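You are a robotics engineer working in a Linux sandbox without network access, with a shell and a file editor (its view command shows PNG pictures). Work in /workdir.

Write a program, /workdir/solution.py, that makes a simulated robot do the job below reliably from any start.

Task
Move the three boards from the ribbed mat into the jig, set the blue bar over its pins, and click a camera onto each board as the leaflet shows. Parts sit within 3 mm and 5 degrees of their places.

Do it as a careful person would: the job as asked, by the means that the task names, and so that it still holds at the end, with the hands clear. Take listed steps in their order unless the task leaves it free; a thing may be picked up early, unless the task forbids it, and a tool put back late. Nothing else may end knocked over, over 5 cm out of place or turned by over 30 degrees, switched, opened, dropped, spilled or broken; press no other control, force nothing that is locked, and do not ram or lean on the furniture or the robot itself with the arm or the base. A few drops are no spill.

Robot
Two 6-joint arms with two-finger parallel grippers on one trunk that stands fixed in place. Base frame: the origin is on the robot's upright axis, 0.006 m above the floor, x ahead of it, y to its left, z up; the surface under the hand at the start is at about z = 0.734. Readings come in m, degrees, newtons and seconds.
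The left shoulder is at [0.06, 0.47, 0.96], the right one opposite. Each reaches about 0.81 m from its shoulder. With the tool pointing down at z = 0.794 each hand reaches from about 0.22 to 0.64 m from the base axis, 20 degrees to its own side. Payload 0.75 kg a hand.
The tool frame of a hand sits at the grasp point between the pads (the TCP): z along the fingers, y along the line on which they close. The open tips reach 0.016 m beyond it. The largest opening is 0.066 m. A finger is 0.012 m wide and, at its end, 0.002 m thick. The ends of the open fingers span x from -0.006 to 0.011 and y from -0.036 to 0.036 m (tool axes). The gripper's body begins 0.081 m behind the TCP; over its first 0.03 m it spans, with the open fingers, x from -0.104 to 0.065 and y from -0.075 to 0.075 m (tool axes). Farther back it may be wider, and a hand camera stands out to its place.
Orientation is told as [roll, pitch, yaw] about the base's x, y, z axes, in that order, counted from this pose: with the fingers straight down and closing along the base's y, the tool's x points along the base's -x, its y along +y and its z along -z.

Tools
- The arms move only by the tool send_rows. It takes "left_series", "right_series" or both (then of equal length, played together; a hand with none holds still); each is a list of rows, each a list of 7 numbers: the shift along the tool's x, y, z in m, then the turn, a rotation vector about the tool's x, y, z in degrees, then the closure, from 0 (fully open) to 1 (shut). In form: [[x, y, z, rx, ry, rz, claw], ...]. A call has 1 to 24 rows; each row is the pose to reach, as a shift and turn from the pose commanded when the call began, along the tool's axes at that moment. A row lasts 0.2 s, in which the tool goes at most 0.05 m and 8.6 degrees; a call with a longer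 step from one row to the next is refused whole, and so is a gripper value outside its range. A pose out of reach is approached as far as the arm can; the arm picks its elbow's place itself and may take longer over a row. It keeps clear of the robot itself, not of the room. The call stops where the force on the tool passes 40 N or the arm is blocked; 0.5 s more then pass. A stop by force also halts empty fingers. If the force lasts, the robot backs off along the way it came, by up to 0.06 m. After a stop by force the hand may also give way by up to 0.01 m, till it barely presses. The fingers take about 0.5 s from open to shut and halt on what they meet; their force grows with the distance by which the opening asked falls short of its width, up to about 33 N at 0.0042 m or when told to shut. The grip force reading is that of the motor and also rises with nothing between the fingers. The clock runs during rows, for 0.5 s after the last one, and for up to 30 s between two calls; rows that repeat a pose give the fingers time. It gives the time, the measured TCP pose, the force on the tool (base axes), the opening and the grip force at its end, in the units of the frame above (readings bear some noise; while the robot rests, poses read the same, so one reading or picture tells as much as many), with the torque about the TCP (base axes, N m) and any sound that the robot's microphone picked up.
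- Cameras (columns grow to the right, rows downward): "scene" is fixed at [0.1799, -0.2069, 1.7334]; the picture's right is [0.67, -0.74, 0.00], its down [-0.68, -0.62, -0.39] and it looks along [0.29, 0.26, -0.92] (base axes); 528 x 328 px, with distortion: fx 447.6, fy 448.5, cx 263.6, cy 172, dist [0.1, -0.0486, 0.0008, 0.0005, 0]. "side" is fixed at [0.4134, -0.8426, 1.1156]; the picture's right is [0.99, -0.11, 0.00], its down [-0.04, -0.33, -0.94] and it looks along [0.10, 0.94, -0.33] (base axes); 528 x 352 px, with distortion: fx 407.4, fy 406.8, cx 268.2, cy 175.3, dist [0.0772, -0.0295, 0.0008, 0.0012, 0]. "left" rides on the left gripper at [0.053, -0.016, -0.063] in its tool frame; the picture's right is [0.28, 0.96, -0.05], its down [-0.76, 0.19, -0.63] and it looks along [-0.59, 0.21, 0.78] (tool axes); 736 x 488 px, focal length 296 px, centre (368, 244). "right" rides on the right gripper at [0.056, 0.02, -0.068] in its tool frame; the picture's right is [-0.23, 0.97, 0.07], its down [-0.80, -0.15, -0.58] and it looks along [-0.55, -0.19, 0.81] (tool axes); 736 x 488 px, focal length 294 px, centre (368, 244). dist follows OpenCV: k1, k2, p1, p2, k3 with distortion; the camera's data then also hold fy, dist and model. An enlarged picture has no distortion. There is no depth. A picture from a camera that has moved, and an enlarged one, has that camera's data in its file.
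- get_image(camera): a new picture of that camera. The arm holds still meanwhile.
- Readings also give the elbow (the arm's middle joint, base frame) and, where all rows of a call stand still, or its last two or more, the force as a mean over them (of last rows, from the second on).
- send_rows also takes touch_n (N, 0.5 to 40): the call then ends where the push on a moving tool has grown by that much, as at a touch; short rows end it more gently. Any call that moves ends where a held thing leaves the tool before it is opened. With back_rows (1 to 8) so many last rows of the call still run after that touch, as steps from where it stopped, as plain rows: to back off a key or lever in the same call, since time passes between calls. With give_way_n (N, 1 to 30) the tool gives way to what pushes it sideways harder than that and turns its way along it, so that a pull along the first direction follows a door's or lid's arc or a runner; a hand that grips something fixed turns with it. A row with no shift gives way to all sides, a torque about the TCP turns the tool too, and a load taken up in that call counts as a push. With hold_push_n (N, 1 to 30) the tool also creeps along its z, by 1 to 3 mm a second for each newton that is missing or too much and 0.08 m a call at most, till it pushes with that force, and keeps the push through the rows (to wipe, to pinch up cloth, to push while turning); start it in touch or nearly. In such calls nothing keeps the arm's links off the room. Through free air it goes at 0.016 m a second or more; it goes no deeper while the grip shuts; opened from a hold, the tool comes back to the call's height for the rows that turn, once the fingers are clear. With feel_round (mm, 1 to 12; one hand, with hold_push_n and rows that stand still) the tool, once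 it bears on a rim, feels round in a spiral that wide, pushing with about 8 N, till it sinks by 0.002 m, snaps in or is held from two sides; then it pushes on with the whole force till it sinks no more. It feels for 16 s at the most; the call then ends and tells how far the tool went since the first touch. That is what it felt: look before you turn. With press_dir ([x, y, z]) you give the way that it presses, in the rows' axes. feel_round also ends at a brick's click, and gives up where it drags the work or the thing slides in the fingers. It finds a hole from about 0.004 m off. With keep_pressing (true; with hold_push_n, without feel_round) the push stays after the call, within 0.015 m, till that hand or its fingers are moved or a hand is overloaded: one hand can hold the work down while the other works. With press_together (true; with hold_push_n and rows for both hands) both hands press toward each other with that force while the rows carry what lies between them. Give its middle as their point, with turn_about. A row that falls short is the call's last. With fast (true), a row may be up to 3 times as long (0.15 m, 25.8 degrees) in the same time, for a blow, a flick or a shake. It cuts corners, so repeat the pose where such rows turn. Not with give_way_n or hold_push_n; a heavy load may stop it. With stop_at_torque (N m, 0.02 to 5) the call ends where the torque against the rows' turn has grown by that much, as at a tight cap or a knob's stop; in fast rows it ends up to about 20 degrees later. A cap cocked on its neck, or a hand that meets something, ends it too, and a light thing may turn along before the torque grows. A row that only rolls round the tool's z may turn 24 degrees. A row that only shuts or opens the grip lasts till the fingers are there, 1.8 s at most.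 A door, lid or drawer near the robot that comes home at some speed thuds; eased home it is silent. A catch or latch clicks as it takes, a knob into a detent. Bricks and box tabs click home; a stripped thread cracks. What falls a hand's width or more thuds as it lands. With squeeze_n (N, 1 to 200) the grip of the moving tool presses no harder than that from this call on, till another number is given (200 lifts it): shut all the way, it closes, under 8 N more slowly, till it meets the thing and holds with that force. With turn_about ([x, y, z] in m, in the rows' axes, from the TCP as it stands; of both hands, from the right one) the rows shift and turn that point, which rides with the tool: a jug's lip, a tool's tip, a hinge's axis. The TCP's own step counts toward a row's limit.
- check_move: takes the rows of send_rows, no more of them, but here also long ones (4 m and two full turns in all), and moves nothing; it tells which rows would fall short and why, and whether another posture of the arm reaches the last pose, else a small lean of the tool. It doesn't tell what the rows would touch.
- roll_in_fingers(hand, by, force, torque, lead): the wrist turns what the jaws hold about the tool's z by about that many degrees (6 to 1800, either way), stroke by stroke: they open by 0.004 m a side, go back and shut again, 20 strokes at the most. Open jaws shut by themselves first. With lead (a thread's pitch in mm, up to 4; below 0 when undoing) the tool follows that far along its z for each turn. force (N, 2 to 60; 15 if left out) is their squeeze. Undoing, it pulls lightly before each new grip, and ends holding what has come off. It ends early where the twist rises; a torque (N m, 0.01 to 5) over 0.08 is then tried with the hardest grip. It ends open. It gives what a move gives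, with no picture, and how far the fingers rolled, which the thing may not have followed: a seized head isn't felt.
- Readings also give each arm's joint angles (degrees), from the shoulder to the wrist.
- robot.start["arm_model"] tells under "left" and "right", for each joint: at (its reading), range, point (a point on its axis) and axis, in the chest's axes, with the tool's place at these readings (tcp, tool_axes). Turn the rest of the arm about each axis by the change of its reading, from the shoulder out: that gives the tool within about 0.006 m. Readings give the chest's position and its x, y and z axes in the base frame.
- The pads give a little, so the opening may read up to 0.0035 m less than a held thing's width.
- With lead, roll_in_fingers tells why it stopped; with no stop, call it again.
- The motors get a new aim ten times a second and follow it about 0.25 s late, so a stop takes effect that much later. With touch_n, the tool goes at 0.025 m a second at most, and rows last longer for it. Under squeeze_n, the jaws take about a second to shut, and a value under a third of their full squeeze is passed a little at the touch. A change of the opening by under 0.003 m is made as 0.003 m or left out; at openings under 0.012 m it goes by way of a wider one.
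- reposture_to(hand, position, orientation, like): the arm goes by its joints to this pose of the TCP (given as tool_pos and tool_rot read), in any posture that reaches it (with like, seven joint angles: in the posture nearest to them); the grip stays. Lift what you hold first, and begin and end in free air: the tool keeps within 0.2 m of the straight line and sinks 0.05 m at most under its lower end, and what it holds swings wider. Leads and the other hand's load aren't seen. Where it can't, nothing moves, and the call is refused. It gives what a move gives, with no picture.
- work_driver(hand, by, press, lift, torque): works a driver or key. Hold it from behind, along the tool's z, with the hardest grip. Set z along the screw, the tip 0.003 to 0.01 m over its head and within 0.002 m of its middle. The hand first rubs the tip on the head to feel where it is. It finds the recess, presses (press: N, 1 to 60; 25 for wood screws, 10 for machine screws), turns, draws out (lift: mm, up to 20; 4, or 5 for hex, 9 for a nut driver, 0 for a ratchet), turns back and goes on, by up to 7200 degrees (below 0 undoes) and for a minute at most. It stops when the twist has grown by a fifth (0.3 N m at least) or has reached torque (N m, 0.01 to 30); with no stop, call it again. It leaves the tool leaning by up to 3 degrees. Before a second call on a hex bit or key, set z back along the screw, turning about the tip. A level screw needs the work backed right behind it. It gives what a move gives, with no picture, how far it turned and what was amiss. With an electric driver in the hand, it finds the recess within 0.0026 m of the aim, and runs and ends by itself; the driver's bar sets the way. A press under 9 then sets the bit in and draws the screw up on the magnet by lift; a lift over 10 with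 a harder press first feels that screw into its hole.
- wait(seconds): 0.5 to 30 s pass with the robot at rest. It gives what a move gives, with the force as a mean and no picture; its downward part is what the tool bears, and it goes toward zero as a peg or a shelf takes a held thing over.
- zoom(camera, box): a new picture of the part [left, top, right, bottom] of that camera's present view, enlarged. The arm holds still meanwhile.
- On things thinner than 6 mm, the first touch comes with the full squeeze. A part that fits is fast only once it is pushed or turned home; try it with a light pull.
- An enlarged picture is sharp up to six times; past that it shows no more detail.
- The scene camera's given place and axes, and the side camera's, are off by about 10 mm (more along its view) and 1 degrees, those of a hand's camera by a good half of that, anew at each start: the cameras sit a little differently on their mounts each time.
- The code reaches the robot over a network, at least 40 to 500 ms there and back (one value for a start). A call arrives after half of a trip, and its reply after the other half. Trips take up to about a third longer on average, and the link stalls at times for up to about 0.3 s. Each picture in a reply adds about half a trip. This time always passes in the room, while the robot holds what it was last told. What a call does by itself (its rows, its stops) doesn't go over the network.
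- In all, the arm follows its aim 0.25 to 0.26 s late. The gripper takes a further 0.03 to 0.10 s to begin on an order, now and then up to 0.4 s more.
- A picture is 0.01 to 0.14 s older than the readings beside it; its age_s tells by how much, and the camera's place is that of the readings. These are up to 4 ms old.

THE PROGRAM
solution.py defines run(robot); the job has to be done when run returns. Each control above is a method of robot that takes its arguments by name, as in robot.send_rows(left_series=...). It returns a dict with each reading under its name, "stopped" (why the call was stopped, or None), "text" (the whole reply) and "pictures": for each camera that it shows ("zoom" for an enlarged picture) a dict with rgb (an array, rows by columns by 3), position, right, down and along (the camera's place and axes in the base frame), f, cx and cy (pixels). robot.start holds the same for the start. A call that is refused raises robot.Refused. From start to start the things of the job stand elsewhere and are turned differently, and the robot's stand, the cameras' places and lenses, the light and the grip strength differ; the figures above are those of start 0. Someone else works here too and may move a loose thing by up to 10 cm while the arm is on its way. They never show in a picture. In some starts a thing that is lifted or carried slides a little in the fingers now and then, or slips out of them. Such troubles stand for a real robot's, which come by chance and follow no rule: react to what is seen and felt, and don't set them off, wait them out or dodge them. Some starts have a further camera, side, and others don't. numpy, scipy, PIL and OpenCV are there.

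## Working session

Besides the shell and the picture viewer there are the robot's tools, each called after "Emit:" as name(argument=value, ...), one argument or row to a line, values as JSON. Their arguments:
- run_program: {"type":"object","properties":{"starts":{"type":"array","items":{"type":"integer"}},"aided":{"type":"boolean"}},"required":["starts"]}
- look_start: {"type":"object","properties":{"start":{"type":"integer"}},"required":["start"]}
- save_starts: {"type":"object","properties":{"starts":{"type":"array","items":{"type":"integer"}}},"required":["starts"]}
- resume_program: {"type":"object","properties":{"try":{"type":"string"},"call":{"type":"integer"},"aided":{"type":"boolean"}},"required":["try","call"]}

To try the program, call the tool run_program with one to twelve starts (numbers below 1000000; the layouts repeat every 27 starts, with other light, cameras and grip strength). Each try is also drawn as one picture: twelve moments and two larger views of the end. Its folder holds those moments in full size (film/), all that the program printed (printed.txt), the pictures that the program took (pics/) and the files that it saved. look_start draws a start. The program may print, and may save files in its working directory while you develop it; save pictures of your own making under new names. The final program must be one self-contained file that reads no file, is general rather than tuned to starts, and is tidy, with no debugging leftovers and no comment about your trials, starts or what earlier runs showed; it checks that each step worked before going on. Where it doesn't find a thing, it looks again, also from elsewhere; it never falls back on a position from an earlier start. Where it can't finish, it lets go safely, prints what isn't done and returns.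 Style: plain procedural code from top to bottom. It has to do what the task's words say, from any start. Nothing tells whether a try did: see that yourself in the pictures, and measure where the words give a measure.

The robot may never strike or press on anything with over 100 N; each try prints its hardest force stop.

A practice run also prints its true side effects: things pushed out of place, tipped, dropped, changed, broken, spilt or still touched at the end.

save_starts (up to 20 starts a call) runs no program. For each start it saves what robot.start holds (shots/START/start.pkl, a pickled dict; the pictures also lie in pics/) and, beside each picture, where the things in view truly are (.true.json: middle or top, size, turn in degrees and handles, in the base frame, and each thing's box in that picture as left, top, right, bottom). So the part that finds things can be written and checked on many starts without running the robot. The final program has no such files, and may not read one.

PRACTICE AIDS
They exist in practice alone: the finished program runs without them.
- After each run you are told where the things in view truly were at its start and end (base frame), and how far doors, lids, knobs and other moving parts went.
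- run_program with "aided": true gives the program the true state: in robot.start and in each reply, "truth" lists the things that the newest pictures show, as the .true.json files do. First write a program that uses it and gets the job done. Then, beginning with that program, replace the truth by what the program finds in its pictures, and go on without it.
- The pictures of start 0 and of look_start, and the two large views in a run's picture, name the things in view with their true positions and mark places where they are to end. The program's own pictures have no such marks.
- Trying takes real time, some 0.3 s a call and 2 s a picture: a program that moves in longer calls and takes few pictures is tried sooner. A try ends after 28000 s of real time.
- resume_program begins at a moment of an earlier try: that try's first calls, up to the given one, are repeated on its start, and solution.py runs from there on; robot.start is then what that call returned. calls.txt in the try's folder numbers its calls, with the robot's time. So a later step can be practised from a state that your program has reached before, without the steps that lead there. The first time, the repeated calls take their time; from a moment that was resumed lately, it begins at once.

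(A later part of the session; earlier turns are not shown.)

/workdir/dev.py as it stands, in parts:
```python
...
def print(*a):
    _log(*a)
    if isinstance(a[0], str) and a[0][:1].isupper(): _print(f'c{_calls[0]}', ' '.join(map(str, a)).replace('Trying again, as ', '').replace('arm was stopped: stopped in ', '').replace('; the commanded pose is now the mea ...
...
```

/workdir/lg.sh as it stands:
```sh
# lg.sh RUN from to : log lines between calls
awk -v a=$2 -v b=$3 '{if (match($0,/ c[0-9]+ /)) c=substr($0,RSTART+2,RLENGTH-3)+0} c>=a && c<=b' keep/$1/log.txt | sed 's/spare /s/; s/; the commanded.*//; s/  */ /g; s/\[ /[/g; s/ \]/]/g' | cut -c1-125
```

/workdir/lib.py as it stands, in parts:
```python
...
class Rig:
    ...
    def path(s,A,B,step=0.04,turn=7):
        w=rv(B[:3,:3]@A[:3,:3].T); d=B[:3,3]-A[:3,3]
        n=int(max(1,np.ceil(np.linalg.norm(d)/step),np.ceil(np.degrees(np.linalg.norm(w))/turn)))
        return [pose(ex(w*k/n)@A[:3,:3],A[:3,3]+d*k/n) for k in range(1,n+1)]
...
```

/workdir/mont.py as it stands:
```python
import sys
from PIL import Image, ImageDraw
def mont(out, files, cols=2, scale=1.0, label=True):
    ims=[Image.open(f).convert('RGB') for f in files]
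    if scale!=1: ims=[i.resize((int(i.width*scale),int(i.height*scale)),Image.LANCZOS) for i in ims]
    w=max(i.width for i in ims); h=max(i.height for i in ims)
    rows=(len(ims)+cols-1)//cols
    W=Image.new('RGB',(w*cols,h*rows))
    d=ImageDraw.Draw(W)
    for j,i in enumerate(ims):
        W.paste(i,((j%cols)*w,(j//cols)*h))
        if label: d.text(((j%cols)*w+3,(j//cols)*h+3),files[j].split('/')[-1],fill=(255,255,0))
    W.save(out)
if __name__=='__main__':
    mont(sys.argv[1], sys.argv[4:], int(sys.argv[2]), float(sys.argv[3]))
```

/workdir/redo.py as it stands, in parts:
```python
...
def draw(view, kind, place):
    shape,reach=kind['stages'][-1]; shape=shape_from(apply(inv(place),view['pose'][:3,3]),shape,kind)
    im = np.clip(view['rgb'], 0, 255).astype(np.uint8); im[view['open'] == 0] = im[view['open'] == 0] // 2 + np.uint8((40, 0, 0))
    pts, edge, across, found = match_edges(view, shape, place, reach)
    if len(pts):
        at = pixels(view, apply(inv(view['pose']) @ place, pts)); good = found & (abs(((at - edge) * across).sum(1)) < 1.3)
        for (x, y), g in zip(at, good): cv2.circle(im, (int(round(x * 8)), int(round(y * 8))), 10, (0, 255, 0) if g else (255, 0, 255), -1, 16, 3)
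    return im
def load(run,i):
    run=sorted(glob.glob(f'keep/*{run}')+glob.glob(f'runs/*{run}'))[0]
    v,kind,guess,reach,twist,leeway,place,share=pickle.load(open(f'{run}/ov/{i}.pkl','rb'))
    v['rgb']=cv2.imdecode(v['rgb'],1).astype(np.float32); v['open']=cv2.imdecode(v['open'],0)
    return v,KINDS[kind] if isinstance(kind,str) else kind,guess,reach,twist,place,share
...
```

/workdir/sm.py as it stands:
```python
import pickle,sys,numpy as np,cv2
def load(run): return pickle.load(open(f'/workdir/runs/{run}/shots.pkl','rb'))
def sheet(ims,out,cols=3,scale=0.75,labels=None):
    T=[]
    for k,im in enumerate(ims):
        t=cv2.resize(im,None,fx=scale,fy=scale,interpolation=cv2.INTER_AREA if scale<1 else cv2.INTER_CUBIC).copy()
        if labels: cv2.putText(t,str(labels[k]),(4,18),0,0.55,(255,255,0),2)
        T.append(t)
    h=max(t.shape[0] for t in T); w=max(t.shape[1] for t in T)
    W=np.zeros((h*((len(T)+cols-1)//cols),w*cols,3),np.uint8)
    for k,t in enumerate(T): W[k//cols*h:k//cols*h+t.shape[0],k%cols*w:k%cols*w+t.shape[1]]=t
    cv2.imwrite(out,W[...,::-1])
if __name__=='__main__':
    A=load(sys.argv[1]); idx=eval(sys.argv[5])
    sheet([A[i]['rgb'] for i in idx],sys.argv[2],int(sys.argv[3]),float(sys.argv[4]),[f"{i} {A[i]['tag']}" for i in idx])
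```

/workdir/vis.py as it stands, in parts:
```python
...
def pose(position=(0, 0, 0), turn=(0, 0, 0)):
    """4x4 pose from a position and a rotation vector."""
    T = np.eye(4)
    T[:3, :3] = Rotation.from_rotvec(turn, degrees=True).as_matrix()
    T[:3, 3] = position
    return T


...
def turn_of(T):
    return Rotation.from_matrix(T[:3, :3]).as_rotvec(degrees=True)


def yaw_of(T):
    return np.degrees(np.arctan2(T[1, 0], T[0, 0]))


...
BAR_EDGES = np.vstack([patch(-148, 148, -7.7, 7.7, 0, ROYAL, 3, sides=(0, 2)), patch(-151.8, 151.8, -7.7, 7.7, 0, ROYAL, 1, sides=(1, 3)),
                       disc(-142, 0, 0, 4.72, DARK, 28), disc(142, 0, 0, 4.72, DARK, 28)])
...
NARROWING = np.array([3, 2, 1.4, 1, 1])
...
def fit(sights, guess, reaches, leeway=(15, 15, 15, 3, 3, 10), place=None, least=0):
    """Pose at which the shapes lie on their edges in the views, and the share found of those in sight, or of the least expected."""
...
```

View /workdir/v/a.png

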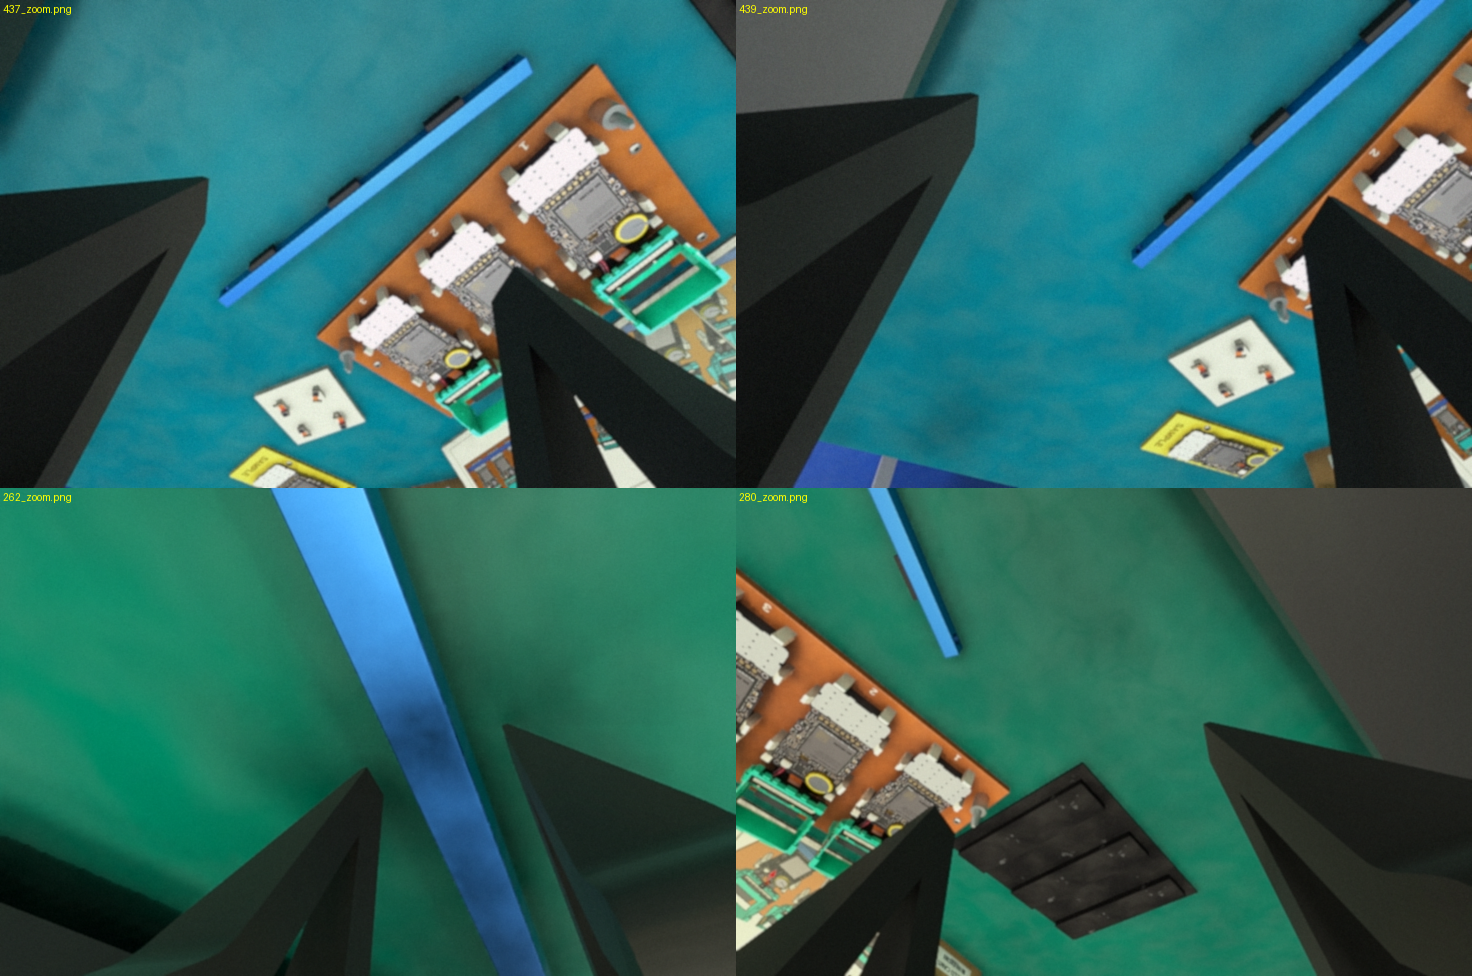

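```bash
cd /workdir
sh lg.sh 058_start19 235 330 | grep -v nudge | cut -c1-110
```

```text
 #78 c235 board on_seat r16 q0.89 d[-0.5 -0.3 0.2] [-0.1 -0.1 0.1]
 #79 c236 jig on_seat r16 q0.76 d[0.2 0.7 -0.] [-0.2 -0.1 0.]
check board [-0.8 -1. 0.1] [0. -0. 0.]
== state 236 bar cpu 33
plan bar [322.8 -60.7 771.] cost 1.8 right lean 0 normal 
 #80 c240 bar approach r32 q1.00 d[-12.4 24.1 -22.9] [0. 0.8 -4.4]
 #81 c242 bar approach r8 q1.00 d[-1.4 -0.2 -0.3] [-0. -0.5 0.1]
 #82 c244 bar approach r4 q0.94 d[-1.3 0.2 -0.2] [-0. -0.3 0.1]
 #83 c246 bar approach r2 q0.91 d[-0.7 -0.2 -0.2] [0. -0.1 0.]
 #84 c250 bar grasp r3 q0.89 d[-0.6 -0.1 -0.3] [0. -0.2 0.1]
 #85 c252 bar check_hold r(5, 1.2) q0.92 d[1.4 0.3 0.1] [0. 0.3 -0.2]
== state 252 set_in cpu 34
 #86 c256 bar check_hold r(5, 1.2) q0.64 d[12. 7.7 -6.9] [-0.3 -5. -6.5]
 #87 c257 jig bring_over r32 q0.75 d[2.3 -2.5 0.2] [-0.1 0.4 -0.2]
bring_over bar [17.1 -37.2 75.3] [-0. -5.3 -6.]
 #88 c260 bar check_hold r(5, 1.2) q0.78 d[8.1 1.4 -11.9] [0.1 -8.3 -2.1]
 #89 c261 jig bring_over r14 q0.77 d[-0.3 0.1 -1.] [-0. 0. 0.]
bring_over bar [6.6 -8.7 44.2] [1.2 -8.2 5.]
 #90 c263 bar check_hold r(5, 1.2) q0.69 d[-7.4 -1.2 -7.8] [-0. -7.2 0.4]
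 #91 c264 jig bring_over r8 q0.86 d[-0.3 -0.7 -0.2] [-0.1 -0. -0.]
bring_over bar [-11.1 -15.3 25.4] [-0.3 -7.9 4.5]
tilt [0. 0. 0.] gripforce 32.3 corner [68.3 0.7 -6.4]
 #92 c271 bar check_hold r(5, 1.2) q0.55 d[-6.4 -11.2 7.4] [1.5 5.1 8.4]
 #93 c272 jig hover r2 q0.80 d[0.1 0.6 0.8] [0.1 -0. 0.1]
hover bar [-6.9 -12.6 16.] [4.8 -9.8 8.6]
Trying again, as the bar is not in the fingers
 out c282 moved [6.1 -5. 31.6] w35.9
 #94 c288 bar discover r10 q0.77 d[4. -7.1 19.9] [0. -4.3 -1.5]
plan bar [451. -81.5 790.1] cost 0.5 right lean -10 normal 
 #95 c291 bar approach r32 q0.83 d[-4.1 4.3 -28.] [0. 0.4 0.3]
 #96 c293 bar approach r8 q0.78 d[5.3 -1.7 -0.9] [0. 0.2 0.]
 #97 c295 bar approach r4 q0.68 d[1.6 -0. 0.4] [-0. -0.2 -0.]
 #98 c297 bar approach r2 q0.68 d[0.7 -0.2 0.1] [-0. -0.1 0.]
 #99 c299 bar grasp r3 q0.68 d[1. 0.4 1.9] [-0. 0.6 -0.1]
 #100 c301 bar check_hold r(5, 1.2) q0.75 d[-5.8 -0.1 4.4] [0.1 1.4 -1.9]
== state 301 set_in cpu 44
 #101 c302 bar check_hold r(5, 1.2) q0.75 d[0.2 -0.1 0.1] [0. 0.1 -1.9]
 #102 c303 jig bring_over r32 q0.68 d[0.3 -0.1 -0.4] [-0.2 -0.1 -0.1]
bring_over bar [7.7 -16.5 -3.] [0.1 -3.8 17.]
 #103 c306 bar check_hold r(5, 1.2) q0.68 d[1.3 -2.3 -38.8] [-0.2 -29.6 0.5]
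 #104 c307 jig bring_over r32 q0.76 d[0.1 -0. 0.5] [0.2 0.2 -0.]
bring_over bar [8.7 -43. 49.4] [0.6 -30.3 2.7]
 #105 c310 bar check_hold r(5, 1.2) q0.73 d[3.3 -10.7 -29.6] [-0.7 -19.7 4.7]
 #106 c311 jig bring_over r14 q0.79 d[-0.8 -1.6 -2.8] [-0.5 0.2 -0.]
bring_over bar [-0.8 -18.4 27.1] [-0.7 -19.6 6.1]
 #107 c313 bar check_hold r(5, 1.2) q0.68 d[6.2 -7.6 -2.] [-0.1 -5.3 4.3]
 #108 c314 jig bring_over r8 q0.83 d[-1.8 -0.2 -2.2] [-0.3 0.5 0.3]
bring_over bar [3.8 -7.4 28.5] [0.3 -6.1 1.1]
tilt [0. 0. 0.] gripforce 32.5 corner [70.8 2.3 -24.6]
Trying again, as the hand did not get to its goal
 out c327 moved [14.5 -10.1 34.9] w35.9
```

```bash
cd /workdir && k=keep/058_start19/ov; python mont.py v/a.png 3 .7 $k/85.jpg $k/86.jpg $k/88.jpg $k/90.jpg $k/92.jpg $k/94.jpg $k/99.jpg $k/100.jpg $k/103.jpg
```

```text
(no output)
```

View /workdir/v/a.png

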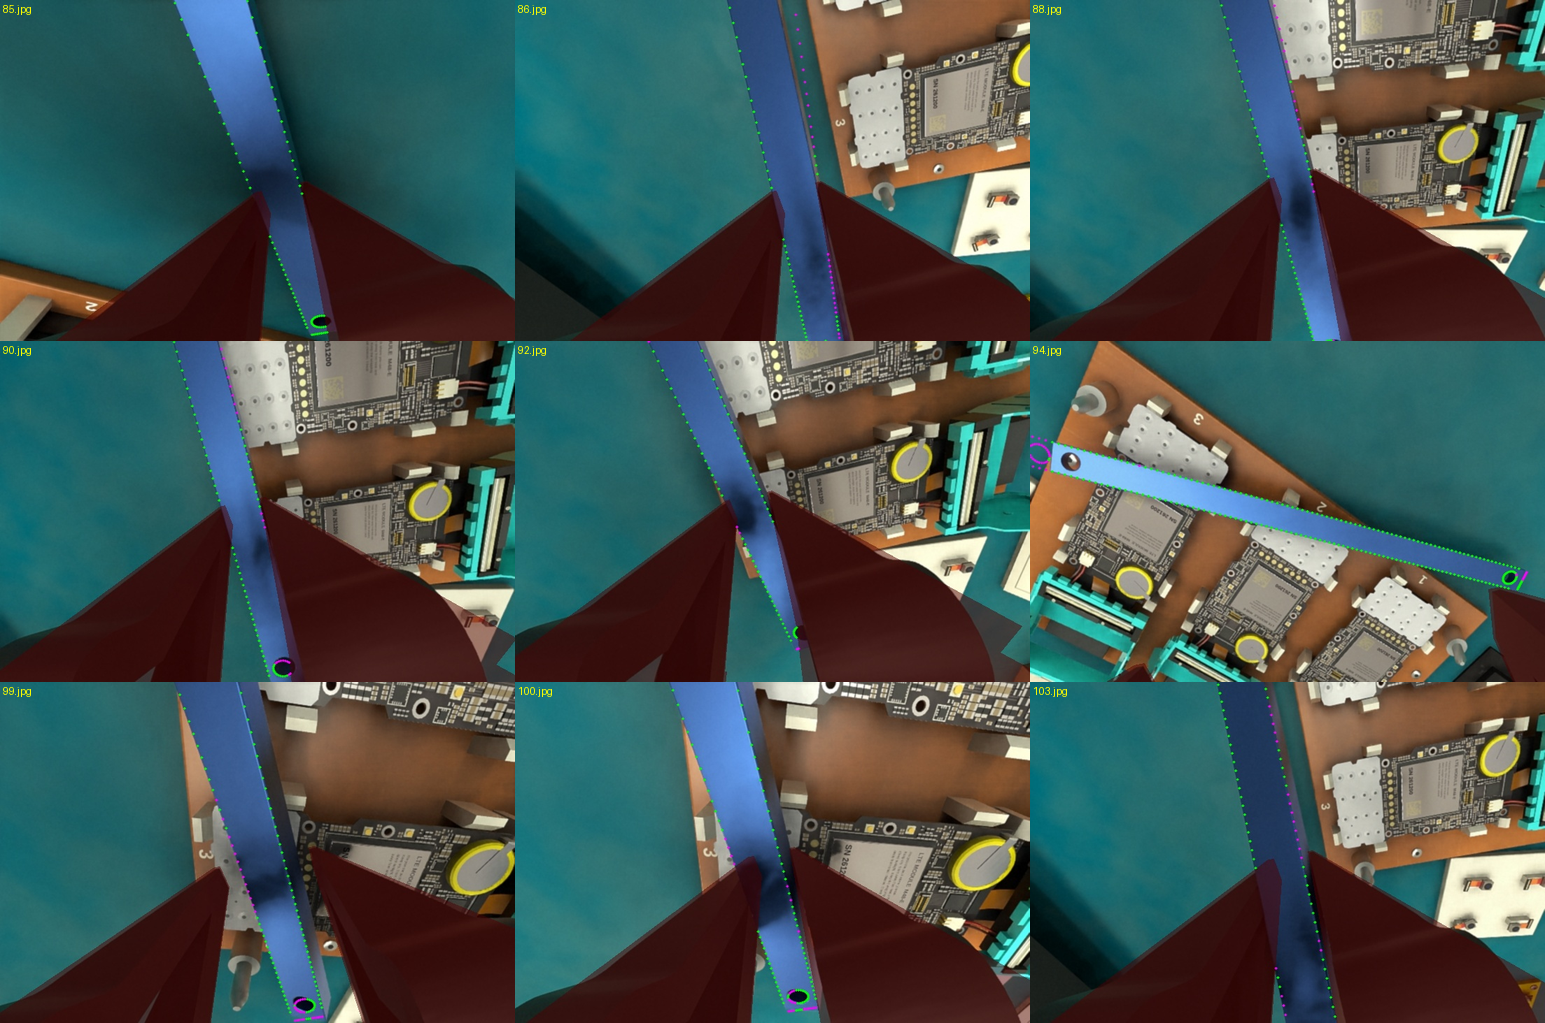

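```bash
cd /workdir && for d in keep/03[259]_* keep/052_* keep/058_*; do echo "$(basename $d): $(grep 'bar check_hold' $d/log.txt | head -6 | sed 's/.*q0\?\.\?\([0-9.]*\) d\[[^]]*\] \[ *[^ ]* *\([^ ]*\) .*/\2(\1)/' | tr '\n' ' ') n=$(grep -c 'bar check_hold' $d/log.txt) $(grep -A12 'bar check_hold' $d/log.txt | grep -m1 gripforce | sed 's/.*gripforce//') $(grep 'check bar' $d/log.txt | tail -1| sed 's/  */ /g')"; done
```

```text
032_start13: 0.1(78) -1.3(84) -0.1(87) 0.2(85) 0.3(77) -0.2(98)  n=8  check bar [ 0. -0.1 -0.5] [-0.2 0.8 0.1]
032_start14: -0.2(1.00) 0.1(99) 0.(95) 0.1(93) 0.1(91) -0.(86)  n=8  check bar [ 0.4 -0.1 -0.2] [-0.1 0.7 0. ]
032_start15: 21.5(42) 0.1(78) 0.4(72) 15.(42) 21.6(42) -7.5(42)  n=10  
032_start24:  n=0  
032_start26: -0.6(94) 0.1(88) 0.2(86) 0.3(87) 0.2(87) 0.1(1.00)  n=8  check bar [-0.3 -0.1 -1.2] [-0.1 0.7 0. ]
032_start3: -0.1(1.00) -0.2(78) -0.7(90) 0.7(90) 0.2(89) -0.1(89)  n=12  
035_start12: -0.3(90) -0.6(82) -0.7(81) -0.4(81) -0.3(79) -0.3(78)  n=7  check bar [ 0.2 -0.8 -0.5] [ 0. -1. 0.1]
035_start13: -0.1(86) 0.2(70) 0.1(74) -0.2(81) 0.6(67) -0.(85)  n=7  check bar [-0.6 -0. -0.2] [ 0. -0.8 -0.1]
035_start15: 0.1(99) -0.3(83) -0.3(88) -0.1(85) 0.1(86) 0.(89)  n=7  check bar [-0.1 0.8 -0.5] [-0. -1. -0.2]
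035_start20:  n=0  
035_start24: -0.1(99) 0.3(93) -0.2(89) -0.1(89) -0.6(90) -0.1(96)  n=7  check bar [ 0.6 -0.6 -0.8] [ 0.1 -0.8 -0. ]
035_start3:  n=0  
035_start6: 0.1(88) -1.4(99) -0.(96) 0.2(93) 0.2(89) -0.1(87)  n=7  check bar [ 0. 0.9 -0.8] [-0. 0.8 0. ]
035_start8:  n=0  
039_start0: 0.3(1.00) -0.1(88) -0.1(81) -0.1(81) -0.1(83) -0.1(81)  n=7  check bar [-0.1 0.2 -0.9] [ 0. -0.9 0.1]
039_start1: 0.1(1.00) -0.1(97) -0.2(99) -0.1(99) -0.1(98) -0.1(97)  n=7  check bar [ 0.4 -0.8 -0.6] [ 0.1 -1. 0. ]
039_start15: 0.1(99) -0.1(74) -0.1(79) -0.(89) -0.(81) -0.2(49)  n=7  check bar [ 0.4 0.8 -2.3] [-0. -1.4 -0. ]
039_start2:  n=0  
039_start24:  n=0  
039_start4:  n=0  
039_start5: 0.1(1.00) 0.1(90) -0.2(90) -0.2(97) -0.1(99) -0.1(98)  n=7  check bar [ 0.2 -0.3 -2.1] [ 0.2 -1.1 0. ]
039_start7: -0.1(87) -6.6(90) 0.5(89) 0.3(88) 0.7(90) -5.2(73)  n=17  check bar [-0.4 -0.7 -0.7] [ 0.1 -1. 0.1]
052_start29: 0.7(82) -1.2(84) 0.9(81) 1.2(66) -0.4(75) -0.2(71)  n=7  33.0 corner [-76.7  -0.1  -8.4] check bar [ 0.2 0.6 -1.6] [-0.1 1.4 0.1]
052_start30: -0.1(80) -0.4(80) 0.1(82) 0.1(80) 0.2(80) 0.1(80)  n=7  33.1 corner [-81.9  -0.4  -8. ] check bar [ 0.5 0.5 -1.2] [-0.1 1.3 0.2]
052_start31:  n=0  
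052_start35: -0.2(87) 0.6(92) 0.6(94) -0.2(57) 0.3(81) -0.4(92)  n=7  25.4 corner [ 81.    0.7 -10.2] check bar [-0.3 0.3 -1.2] [ 0.2 -1.1 -0. ]
052_start40: 0.2(94) -0.8(74) 0.2(83) 0.3(79) 0.4(76) 0.8(91)  n=7  33.0 corner [-77.1  -0.1  -7.3] check bar [-0.3 0.9 -0.7] [-0.1 0.9 0. ]
052_start42: -0.1(99) -0.1(94) 5.8(83) -1.(72) -0.2(73) 0.1(75)  n=22  21.4 corner [-79.4   0.  -10.4] check bar [-1.7 -0.8 -2.9] [ 0.2 1.2 -0. ]
052_start51: -0.1(1.00) -0.1(93) -0.2(97) -0.1(98) -0.1(98) -0.1(96)  n=7  33.3 corner [79.7  0.1 -9.7] check bar [ 0.1 -0.8 -1. ] [ 0.2 -1. 0. ]
052_start53: 0.1(98) 0.1(85) 0.1(91) 0.(85) 0.1(79) 0.1(80)  n=7  28.7 corner [-82.    0.  -10.6] check bar [-0.7 -1.1 -2.1] [ 0. 1.5 -0.1]
058_start11: -1.1(92)  n=1  
058_start16: -0.2(87) 1.(85) -0.(87) -0.1(82) -0.(85) -0.2(86)  n=7  24.6 corner [77.3  0.  -8.8] check bar [ 0.1 -0.9 -0.8] [ 0.1 -1. 0.1]
058_start17: 0.(99) -0.2(1.00) -0.1(96) 0.1(95) 0.1(98) 0.1(96)  n=7  23.2 corner [-79.8  -0.1  -9.8] check bar [-0.3 0.3 -1. ] [-0. 0.8 0.3]
058_start18: -0.4(97) -0.3(1.00) -0.3(97) -0.2(96) -0.2(92) -0.3(93)  n=7  32.6 corner [80.3  0.  -8.4] check bar [-0.4 -0.7 0.2] [ 0.1 -0.8 0.1]
058_start19: 0.3(92) -5.(64) -8.3(78) -7.2(69) 5.1(55) 1.4(75)  n=10  32.3 corner [68.3  0.7 -6.4] 
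058_start22: 0.2(91) 0.3(97) 0.1(84) 0.1(81) 0.3(85) 0.1(80)  n=8  33.2 corner [-78.6  -0.1  -8.3] check bar [-0.6 0.8 -1. ] [-0.2 1. 0. ]
058_start30: -0.1(82) -0.6(82) -0.1(82) 0.1(82) -0.(82) -0.(82)  n=8  33.0 corner [-77.9  -0.5  -7.7] check bar [ 0.3 0.8 -0.7] [-0. 1.1 0.2]
058_start31: 0.1(94) -0.2(99) 0.9(73) -0.7(74) 0.4(74) -0.1(67)  n=25  32.5 corner [-80.4  -0.1 -10.9] 
058_start40: -0.1(85) 0.4(82) -0.5(88) -1.3(83) -0.5(81) 6.9(80)  n=7  33.0 corner [81.2 -0.2 -9.3] check bar [ 0.1 -0. -0.3] [ 0.1 -0.9 0.1]
058_start9: 0.4(81) -0.4(99) -0.2(78) 0.1(78) 0.4(85) 0.1(87)  n=7  20.0 corner [-76.9  -0.1  -7.2] check bar [ 0.2 0.3 -1.5] [-0.1 1.1 0. ]
```

```bash
cd /workdir && cat > t.py <<'E'
from redo import *
import sys
ims=[]
v0,kind,g0,r,t,p0,q0=load('058_start19',85)
rel=inv(v0['pose'])@p0      # bar in camera at the grasp
for i in (86,88,90,92):
    v,kind,g,r,t,p,q=load('058_start19',i)
    base=v['pose']@rel; res=[]
    for z in range(-14,5,2):
        for pitch in range(-30,10,3):
            s=base@pose((77,0,z-10),(0,pitch,0))@pose((-77,0,10))
            res.append(fit([(v,BAR_EDGES)],s,.6*NARROWING,(5,.1,3,.02,2,.05)))
    res.sort(key=lambda a:-a[1])
    for p,q in res[:3]:
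        d=pose((-77,0,0))@inv(base)@p@pose((77,0,0)); print(i,round(q,2),d[:3,3],turn_of(d))
    ims.append(draw(v,kind,res[0][0]))
sheet(ims,'v/a.png',2,1,[86,88,90,92])
E
python t.py
```

```text
86 0.92 [-5.5 -0.  -4.5] [  0.  -28.7  -0. ]
86 0.92 [-2.9 -0.  -3. ] [  0.  -28.5  -0. ]
86 0.92 [-2.7 -0.  -2.8] [  0.  -28.2  -0. ]
88 0.58 [-2.9  0.  -2.4] [  0.  -20.4  -0. ]
88 0.57 [-2.3  0.  -2.1] [  0.  -20.4  -0. ]
88 0.56 [-3.2  0.  -2.5] [  0.  -20.2  -0. ]
90 0.48 [-5.5 -0.  -3.1] [  0.  -18.4  -0. ]
90 0.48 [-5.5 -0.  -3.1] [  0.  -18.3  -0. ]
90 0.47 [-5.8 -0.  -3.2] [  0.  -18.6  -0. ]
92 0.39 [ 1.6  0.  -1.8] [-0.   8.2 -0. ]
92 0.38 [ 1.  -0.  -1.8] [0. 8. 0.]
92 0.38 [ 0.8  0.  -1.7] [0. 8. 0.]
```

View /workdir/v/a.png

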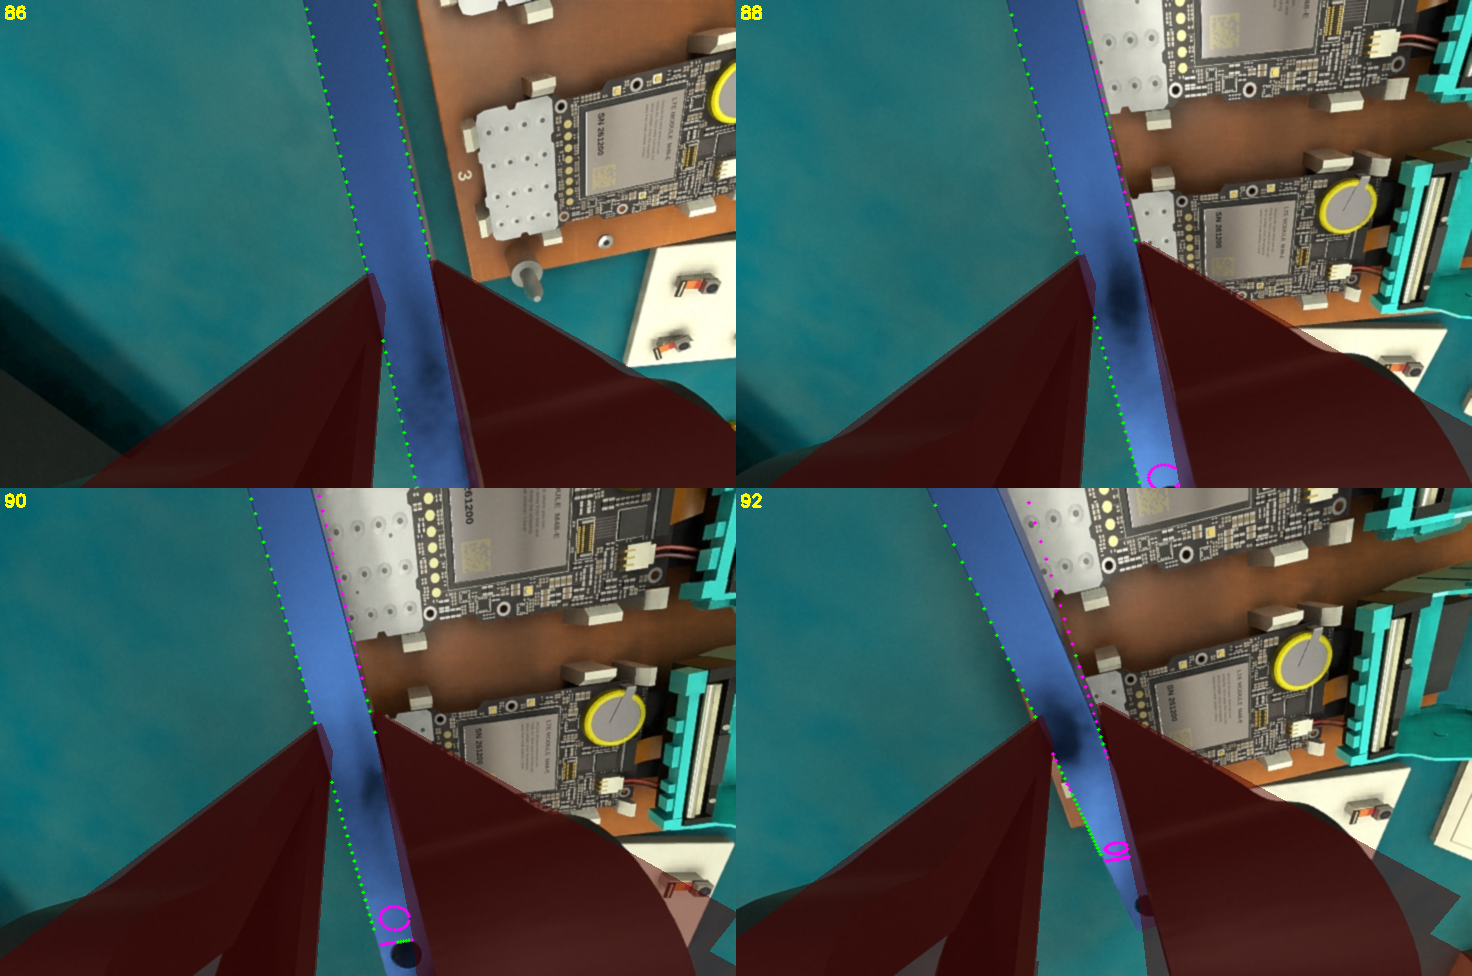

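```bash
cd /workdir && sh lg.sh 058_start19 246 252 | cut -c1-110;  sh lg.sh 058_start19 328 700 | grep -E "check_hold|plan|Trying|corner" | cut -c1-100 | head -50; grep -h "plan bar" keep/05[28]*/log.txt keep/039*/log.txt | awk '{print $(NF-1),$NF}' | sort | uniq -c; for d in keep/05[28]*; do echo $(basename $d) $(grep -m1 "plan bar" $d/log.txt | sed 's/.*cost//'); done
```

```text
 #83 c246 bar approach r2 q0.91 d[-0.7 -0.2 -0.2] [0. -0.1 0.]
 nudge c247 [-0.7 0.7 -8.1] miss [1.1 2. 2.4] s[29.] F[1.1, 0.9, 0.9] w35.9
 nudge c248 [-1.1 -2. -2.4] miss [1.1 2. 1.9] s[28.9] F[0.1, 0.6, 0.3] w35.9
 nudge c249 [-1.1 -2. -1.9] miss [1. 0.4 1.] s[28.9] F[0.4, -0.2, 1.2] w35.9
 #84 c250 bar grasp r3 q0.89 d[-0.6 -0.1 -0.3] [0. -0.2 0.1]
 #85 c252 bar check_hold r(5, 1.2) q0.92 d[1.4 0.3 0.1] [0. 0.3 -0.2]
== state 252 set_in cpu 34
plan bar [464.2 -58.8 788.7] cost 0.5 right lean 10 flip 
Trying again, as the hand did not get to its goal
plan bar [466.1 -53.2 784.4] cost 0.5 right lean -10 normal 
Trying again, as the hand did not get to its goal
plan bar [464.7 -59.8 788.8] cost 0.5 right lean -10 normal 
Trying again, as the bar is not in the fingers
plan bar [464. -61.1 789.1] cost 0.5 right lean 10 flip 
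Trying again, as the hand did not get to its goal
plan bar [464.1 -61.5 788.8] cost 0.5 right lean 10 flip 
Trying again, as the hand did not get to its goal
plan bar [464.3 -59.5 788.2] cost 0.5 right lean -10 normal 
Trying again, as the hand did not get to its goal
plan bar [463.8 -61.3 788.5] cost 0.5 right lean 10 flip 
Trying again, as the bar is not in the fingers
plan bar [456.4 -61.6 789.1] cost 0.5 right lean -10 normal 
Trying again, as the hand did not get to its goal
plan bar [452.7 -62. 799.] cost 0.5 right lean -10 normal 
Trying again, as the right arm was stopped: stopped in row 3 (right hand): the force on the tool pas
plan bar [459. -53.5 783.1] cost 0.5 right lean 10 flip 
Trying again, as the right arm was stopped: stopped in row 4 (right hand): the force on the tool pas
     14 -10 normal
      4 -15 normal
      1 0 normal
     18 10 flip
      1 11 flip
      1 5 flip
      1 759.0], -90)
052_start29 0.5 right lean 10 flip
052_start30 0.5 right lean 10 flip
052_start31
052_start35 0.8 right lean -10 normal
052_start40 1.0 right lean 10 flip
052_start42 0.8 left lean 10 flip
052_start51 0.6 right lean -10 normal
052_start53 0.8 left lean 10 flip
058_start11 4.3 right lean 10 flip
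058_start16 0.7 right lean -10 normal
058_start17 0.7 right lean -10 normal
058_start18 0.6 right lean -10 normal
058_start19 1.8 right lean 0 normal
058_start22 1.3 right lean 10 flip
058_start30 0.5 right lean 10 flip
058_start31 0.6 left lean 10 flip
058_start40 1.0 right lean -10 normal
058_start9 2.5 right lean 5 flip
```

```bash
cd /workdir && sh lg.sh 058_start19 328 385 | cut -c1-100 | head -40;  k=keep/058_start19/ov; python mont.py v/a.png 3 .7 $k/108.jpg $k/109.jpg $k/111.jpg $k/113.jpg $k/116.jpg $k/122.jpg
```

```text
 #109 c333 bar discover r10 q0.66 d[1.9 11.2 28.6] [-0. 4.2 -1.7]
plan bar [464.2 -58.8 788.7] cost 0.5 right lean 10 flip 
 #110 c336 bar approach r32 q0.72 d[-0.5 -3.2 -36.] [-0. 2.3 2.2]
 #111 c338 bar approach r8 q0.65 d[-5.9 1.5 2.2] [0. -2.8 0.4]
 #112 c340 bar approach r4 q0.67 d[-4.2 -0.1 2.7] [0.1 -2.1 -0.3]
 nudge c341 [-0.9 -5.6 -7.4] miss [1.1 -0. 0.1] s[51.7] F[0.2, -1.3, 1.7] w35.9
 #113 c342 bar approach r2 q0.64 d[-5.7 0.4 0.7] [0. -1.7 -0.2]
 nudge c343 [-1.9 -5.9 -10.4] miss [0.8 4.4 6.7] s[50.8] F[-3.3, -1.6, 9.2] w35.9
 nudge c344 [-0.8 -4.4 -6.7] miss [0.8 4.4 6.8] s[50.8] F[-3.5, -0.3, 11.3] w35.9
 nudge c345 [-0.8 -4.4 -6.8] miss [0.9 4.4 6.8] s[50.4] F[-3.1, -1.0, 12.5] w35.9
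 nudge c346 [-0.9 -4.4 -6.8] miss [1. 4.4 6.8] s[50.2] F[-4.1, -0.9, 14.1] w36.3
 nudge c347 [-1. -4.4 -6.8] miss [1.1 4.5 6.8] s[49.6] F[-5.5, -2.1, 17.6] w36.3
 nudge c348 [-1.1 -4.5 -6.8] miss [1.1 4.6 7.] s[49.5] F[-6.4, -2.3, 17.8] w36.3
 nudge c349 [-1.1 -4.6 -7.] miss [1.2 4.8 7.] s[48.7] F[-5.3, -2.1, 19.9] w36.3
 nudge c350 [-1.2 -4.8 -7.] miss [1.1 4.8 7.] s[48.3] F[-6.6, -2.9, 19.6] w36.3
 nudge c351 [-1.1 -4.8 -7.] miss [1.2 4.8 7.2] s[48.] F[-7.4, -2.9, 21.2] w36.7
 nudge c352 [-1.2 -4.8 -7.2] miss [1.4 4.5 7.4] s[47.6] F[-9.0, -5.4, 24.8] w36.7
Trying again, as the hand did not get to its goal
 #114 c358 bar discover r10 q0.69 d[7.4 9.6 24.5] [9.1 0. 177.4]
plan bar [466.1 -53.2 784.4] cost 0.5 right lean -10 normal 
 #115 c361 bar approach r32 q0.73 d[7. 1.4 -31.4] [-0. 0.7 3.]
 #116 c363 bar approach r8 q0.67 d[3. -1.5 0.5] [0. 0.7 0.2]
 #117 c365 bar approach r4 q0.64 d[5.6 0.3 3.6] [-0. 2.8 -0.2]
 nudge c366 [-0.3 -5.8 -6.7] miss [1.3 0.9 1.8] s[51.4] F[-0.9, -1.4, 0.8] w35.9
 nudge c367 [-1.3 -0.9 -1.8] miss [1.8 1.2 1.8] s[51.3] F[0.1, -0.4, 0.8] w35.9
 nudge c368 [-1.8 -1.2 -1.8] miss [-1.9 -1.1 -2.] s[50.4] F[-1.7, -1.8, 0.8] w35.9
 nudge c369 [1.9 1.1 0.] miss [1. 0.2 0.1] s[50.4] F[0.1, -0.8, 0.1] w35.9
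 #118 c370 bar approach r2 q0.65 d[6.8 -0.3 1.] [-0. 1.8 -0.2]
 nudge c371 [-1.8 -7.2 -8.2] miss [0.5 6.2 6.5] s[49.5] F[-2.6, 0.3, 6.3] w35.9
 nudge c372 [-0.5 -6.2 -6.5] miss [0.6 6.4 6.6] s[49.2] F[-1.9, 0.9, 10.5] w35.9
 nudge c373 [-0.6 -6.4 -6.6] miss [0.5 6.5 6.6] s[48.6] F[-1.1, 1.0, 9.4] w35.9
 nudge c374 [-0.5 -6.5 -6.6] miss [0.5 6.5 6.8] s[48.3] F[-2.7, 0.7, 11.5] w35.9
 nudge c375 [-0.5 -6.5 -6.8] miss [0.6 6.4 7.] s[47.9] F[-4.2, 0.0, 13.0] w35.9
 nudge c376 [-0.6 -6.4 -7.] miss [0.9 6.7 7.3] s[47.6] F[-4.5, -0.7, 15.9] w36.3
 nudge c377 [-0.9 -6.7 -7.3] miss [1.2 6.7 7.5] s[47.] F[-4.4, -0.2, 19.7] w36.3
 nudge c378 [-1.2 -6.7 -7.5] miss [1. 6.6 7.8] s[46.5] F[-5.2, -0.9, 18.5] w36.3
 nudge c379 [-1. -6.6 -7.8] miss [1. 6.8 8.1] s[46.3] F[-6.0, -1.3, 19.4] w36.3
Trying again, as the hand did not get to its goal
 #119 c385 bar discover r10 q0.66 d[-0.7 -11. 28.7] [0. -3.5 -1.4]
plan bar [464.7 -59.8 788.8] cost 0.5 right lean -10 normal 
```

View /workdir/v/a.png

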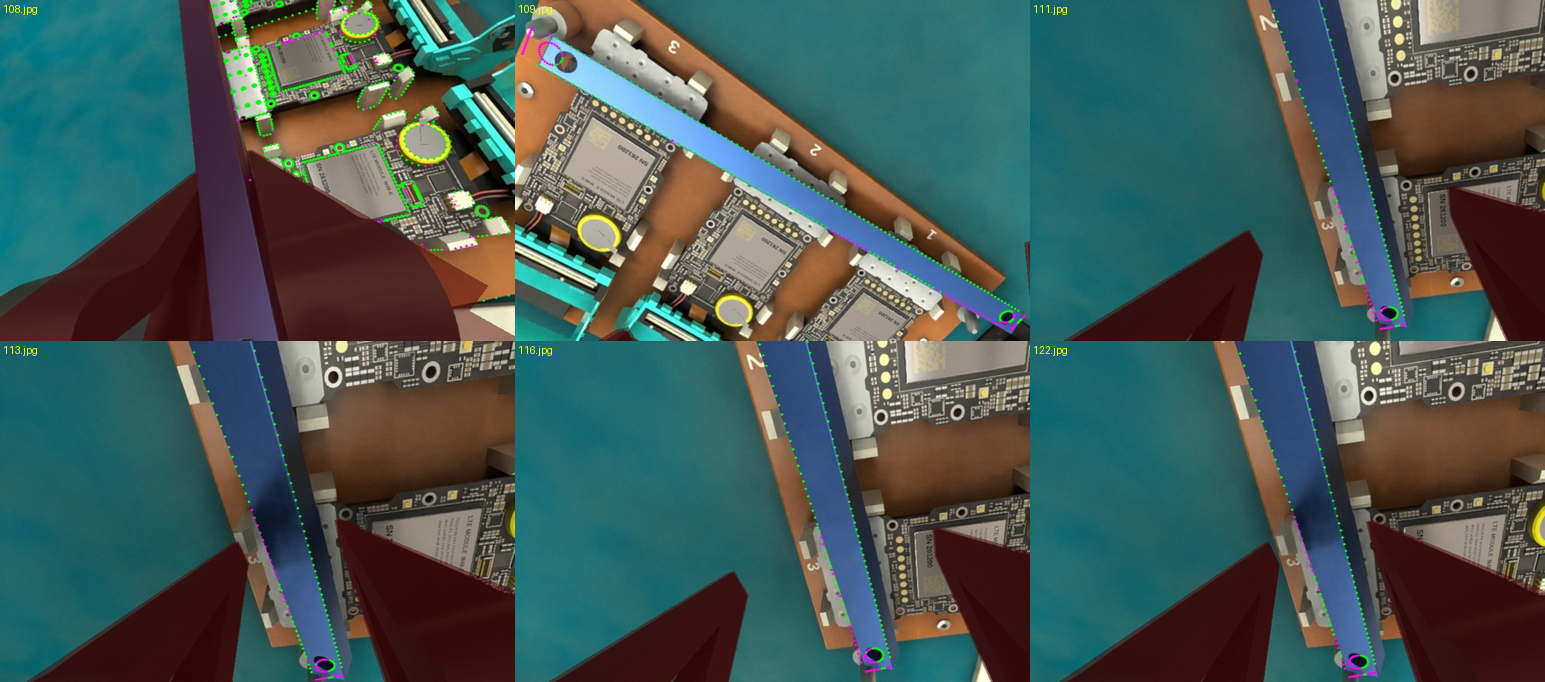

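```bash
cd /workdir && cat > t.py <<'E'
from redo import *
import re,os
def light(run,i):
    v,kind,guess,reach,twist,leeway,place,share=pickle.load(open(f'{run}/ov/{i}.pkl','rb')); return v['pose'],place
rows=[]
for run in sorted(glob.glob('keep/05[28]*')+glob.glob('keep/039*')):
    L=[(int(m[1]),m[2],float(m[3])) for m in (re.match(r'\s*#(\d+) c\d+ jig (\w+) r\S+ q(\S+)',l) for l in open(run+'/log.txt')) if m]
    out=[]
    for (i,a,q1),(j,b,q2) in zip(L,L[1:]):
        c1,p1=light(run,i); c2,p2=light(run,j)
        tip=pose((0,45,85))
        d=(c2@tip-c1@tip)[:3,3]
        if abs(d[2])<14 or norm(d[:2])>8 or norm(turn_of(inv(c1)@c2))>3: continue
        meas=(inv(p2)@c2@tip-inv(p1)@c1@tip)[:3,3]
        A=p1[:3,:3].T@d; B=pose(turn=(0,0,yaw_of(p1)))[:3,:3].T@d
        rows.append([*(meas-B)[:2]/d[2],*(A-B)[:2]/d[2],d[2]]); out.append(rows[-1])
    if out: print(os.path.basename(run),len(out),np.degrees(np.median(out,0)[:4]))
r=np.array(rows); y=r[:,:2].ravel(); x=r[:,2:4].ravel()
k=(x@y)/(x@x); print(len(r),'k',k,'rms deg A',np.degrees(np.std(y-x)),'B',np.degrees(np.std(y)),'k',np.degrees(np.std(y-k*x)))
E
python t.py
```

```text
039_start0 10 [ 0.1  0.1 -2.7  0.8]
039_start1 13 [-0.3  0.1  1.3 -3.5]
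039_start15 9 [ 0.2 -0.1 -1.5 -2.4]
039_start4 3 [ 0.5 -0.3 -3.9 -5.9]
039_start5 8 [-0.3 -0.1 -0.7 -0.2]
039_start7 9 [ 0.6 -0.3 -2.8  2.5]
052_start29 12 [ 0.3 -0.3  0.5 -0.1]
052_start30 8 [-0.1  0.   1.2  1.5]
052_start31 2 [ 0.6  0.1 -3.4 -5.7]
052_start35 12 [ 0.   0.3 -1.  -0.2]
052_start40 8 [ 0.2  0.6 -0.2 -1. ]
052_start42 16 [ 0.6  0.1 -0.8 -2.2]
052_start51 18 [-0.1 -0.   0.9  0.5]
052_start53 11 [-0.  -0.6 -1.3  0.4]
058_start11 3 [ 0.7 -0.9 -3.3  0.7]
058_start16 11 [ 0.1  0.  -0.4 -0.3]
058_start17 12 [-0.6  0.1  1.5 -0.1]
058_start18 12 [-0.   0.2 -1.1 -0.1]
058_start19 3 [ 0.3 -0.4  0.5  0.7]
058_start22 9 [ 0.4  0.4  1.5 -0.3]
058_start30 9 [0.2 0.1 0.6 1.1]
058_start31 9 [ 0.7 -0.3 -2.9 -5. ]
058_start40 11 [ 0.5  0.2 -0.  -1.2]
058_start9 14 [-0.5  0.5  0.8  0.3]
232 k -0.001954545401573192 rms deg A 2.024368436356373 B 0.8818481099188978 k 0.8819377936526153
```

```bash
cd /workdir
grep -n "== state\|Trying\|!!" keep/058_start22/log.txt | tail -22 | cut -c1-90
```

```text
9:== state 21 board cpu 7
37:== state 62 set_in cpu 10
69:== state 97 board cpu 15
95:== state 141 set_in cpu 18
127:== state 174 board cpu 25
152:== state 217 set_in cpu 27
184:== state 250 bar cpu 33
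195:== state 264 set_in cpu 34
236:== state 308 camera cpu 42
249:== state 320 click_on cpu 49
273:    !! 347 ['heard: snap'] None
282:== state 356 camera cpu 57
294:== state 369 click_on cpu 62
315:    !! 389 ['heard: snap'] None
322:== state 396 camera cpu 72
335:== state 412 click_on cpu 75
351:    !! 429 ['heard: snap'] None
```

```bash
cd /workdir && sh lg.sh 058_start22 338 356 | cut -c1-120; grep "^check" keep/058_start22/log.txt; sh lg.sh 058_start22 386 396 | cut -c1-120; ls keep/058_start22/ov/*.jpg | wc -l
```

```text
 nudge c339 [1. 1.3 2.1] miss [-1.1 -0.2 -2.7] s[17.6] F[1.3, 1.3, -2.4] w7.3
 #123 c340 camera check_hold r(5, 1.2) q0.83 d[-0. 0. -0.] [0.6 0. -0.1]
 #124 c341 jig hover r2 q0.76 d[-0.4 -0.4 -0.2] [0. 0.3 0.]
hover camera [-0.5 0. 4.6] [1.8 -0.2 0.1]
 nudge c343 [0.6 -0.1 -5.1] miss [0.7 -0.4 2.4] s[17.3] F[-4.2, -3.6, 4.1] w7.3
 press c344 2 moved [0.2 -0.1 -0.3] F[2.3, 2.7, 7.2] q[72.3 37.5] w7.3
 #125 c345 camera check_hold r(5, 1.2) q0.84 d[-0. 0. 0.] [0.5 0. -0.]
 #126 c346 jig press_home r3 q0.73 d[0.4 0. 0.] [-0. -0.4 -0.1]
press_home camera [0.7 -0.2 1.5] [1.8 -0.5 0.5]
 !! 347 ['heard: snap'] None
 press c347 8 moved [-0.4 -0.1 -1.] F[5.0, 3.8, 12.0] q[72.2 38.1] w7.3
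 out c350 moved [-2.9 -0.2 2.3] w12.3
 out c351 moved [-0.4 -0.4 -0.5] w12.5
 out c352 moved [-1. -2.4 4.9] w12.1
 out c353 moved [-4.3 -1.5 22.9] w10.1
 #127 c355 camera on_seat r16 q0.91 d[1. -1.5 5.1] [-0.2 -1.8 -1.5]
 #128 c356 jig on_seat r16 q0.66 d[-1. -1. 5.2] [-0.3 -2.6 -1.9]
check camera [-0. 0. -0.4] [0.2 0.8 0.4]
== state 356 camera cpu 57
plan camera [426.3 -396.2 754.3] cost 0.8 right lean 15 flip 
plan camera [486.3 -406.1 756.3] cost 1.6 right lean 15 flip 
plan camera [466.5 -363.9 754.5] cost 1.5 right lean 15 flip 
check board [-0.7 -0.8  0.3] [-0.   0.1  0.3]
check board [-0.4 -0.4  0.1] [-0.1 -0.   0.1]
check board [-0.3 -0.1  0.3] [-0.1 -0.1 -0. ]
check bar [-0.6  0.8 -1. ] [-0.2  1.   0. ]
check camera [-0.   0.  -0.4] [0.2 0.8 0.4]
check camera [-0.2 -0.  -0.2] [-0.4  0.2  0.4]
check camera [ 0.2 -0.3  0.5] [-0.5  0.  -0.4]
 press c386 2 moved [0.2 -0. -0.2] F[0.4, 0.4, 5.8] q[61.3 55.] w7.3
 #143 c387 camera check_hold r(5, 1.2) q1.00 d[0. 0. 0.1] [0.4 -0. -0.1]
 #144 c388 jig press_home r3 q0.57 d[0.6 -0.1 -0.5] [0. 0.1 -0.4]
press_home camera [0.8 0.4 1.3] [0.5 -0.5 0.5]
 !! 389 ['heard: snap'] None
 press c389 8 moved [-0.5 -0.2 -0.9] F[0.9, 1.2, 10.2] q[61.3 55.3] w7.3
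 out c392 moved [-6.7 0.3 -1.3] w10.1
 out c393 moved [0.2 0.6 29.3] w10.1
 #145 c395 camera on_seat r16 q1.00 d[-0.2 -0.4 0.7] [0.2 0.1 0.6]
 #146 c396 jig on_seat r16 q0.72 d[0. -0.2 0.9] [0.5 -0.1 0.2]
check camera [-0.2 -0. -0.2] [-0.4 0.2 0.4]
== state 396 camera cpu 72
plan camera [486.3 -406.1 756.3] cost 1.7 right lean 20 flip 
plan camera [466.5 -363.9 754.5] cost 1.7 right lean 15 flip 
164
```

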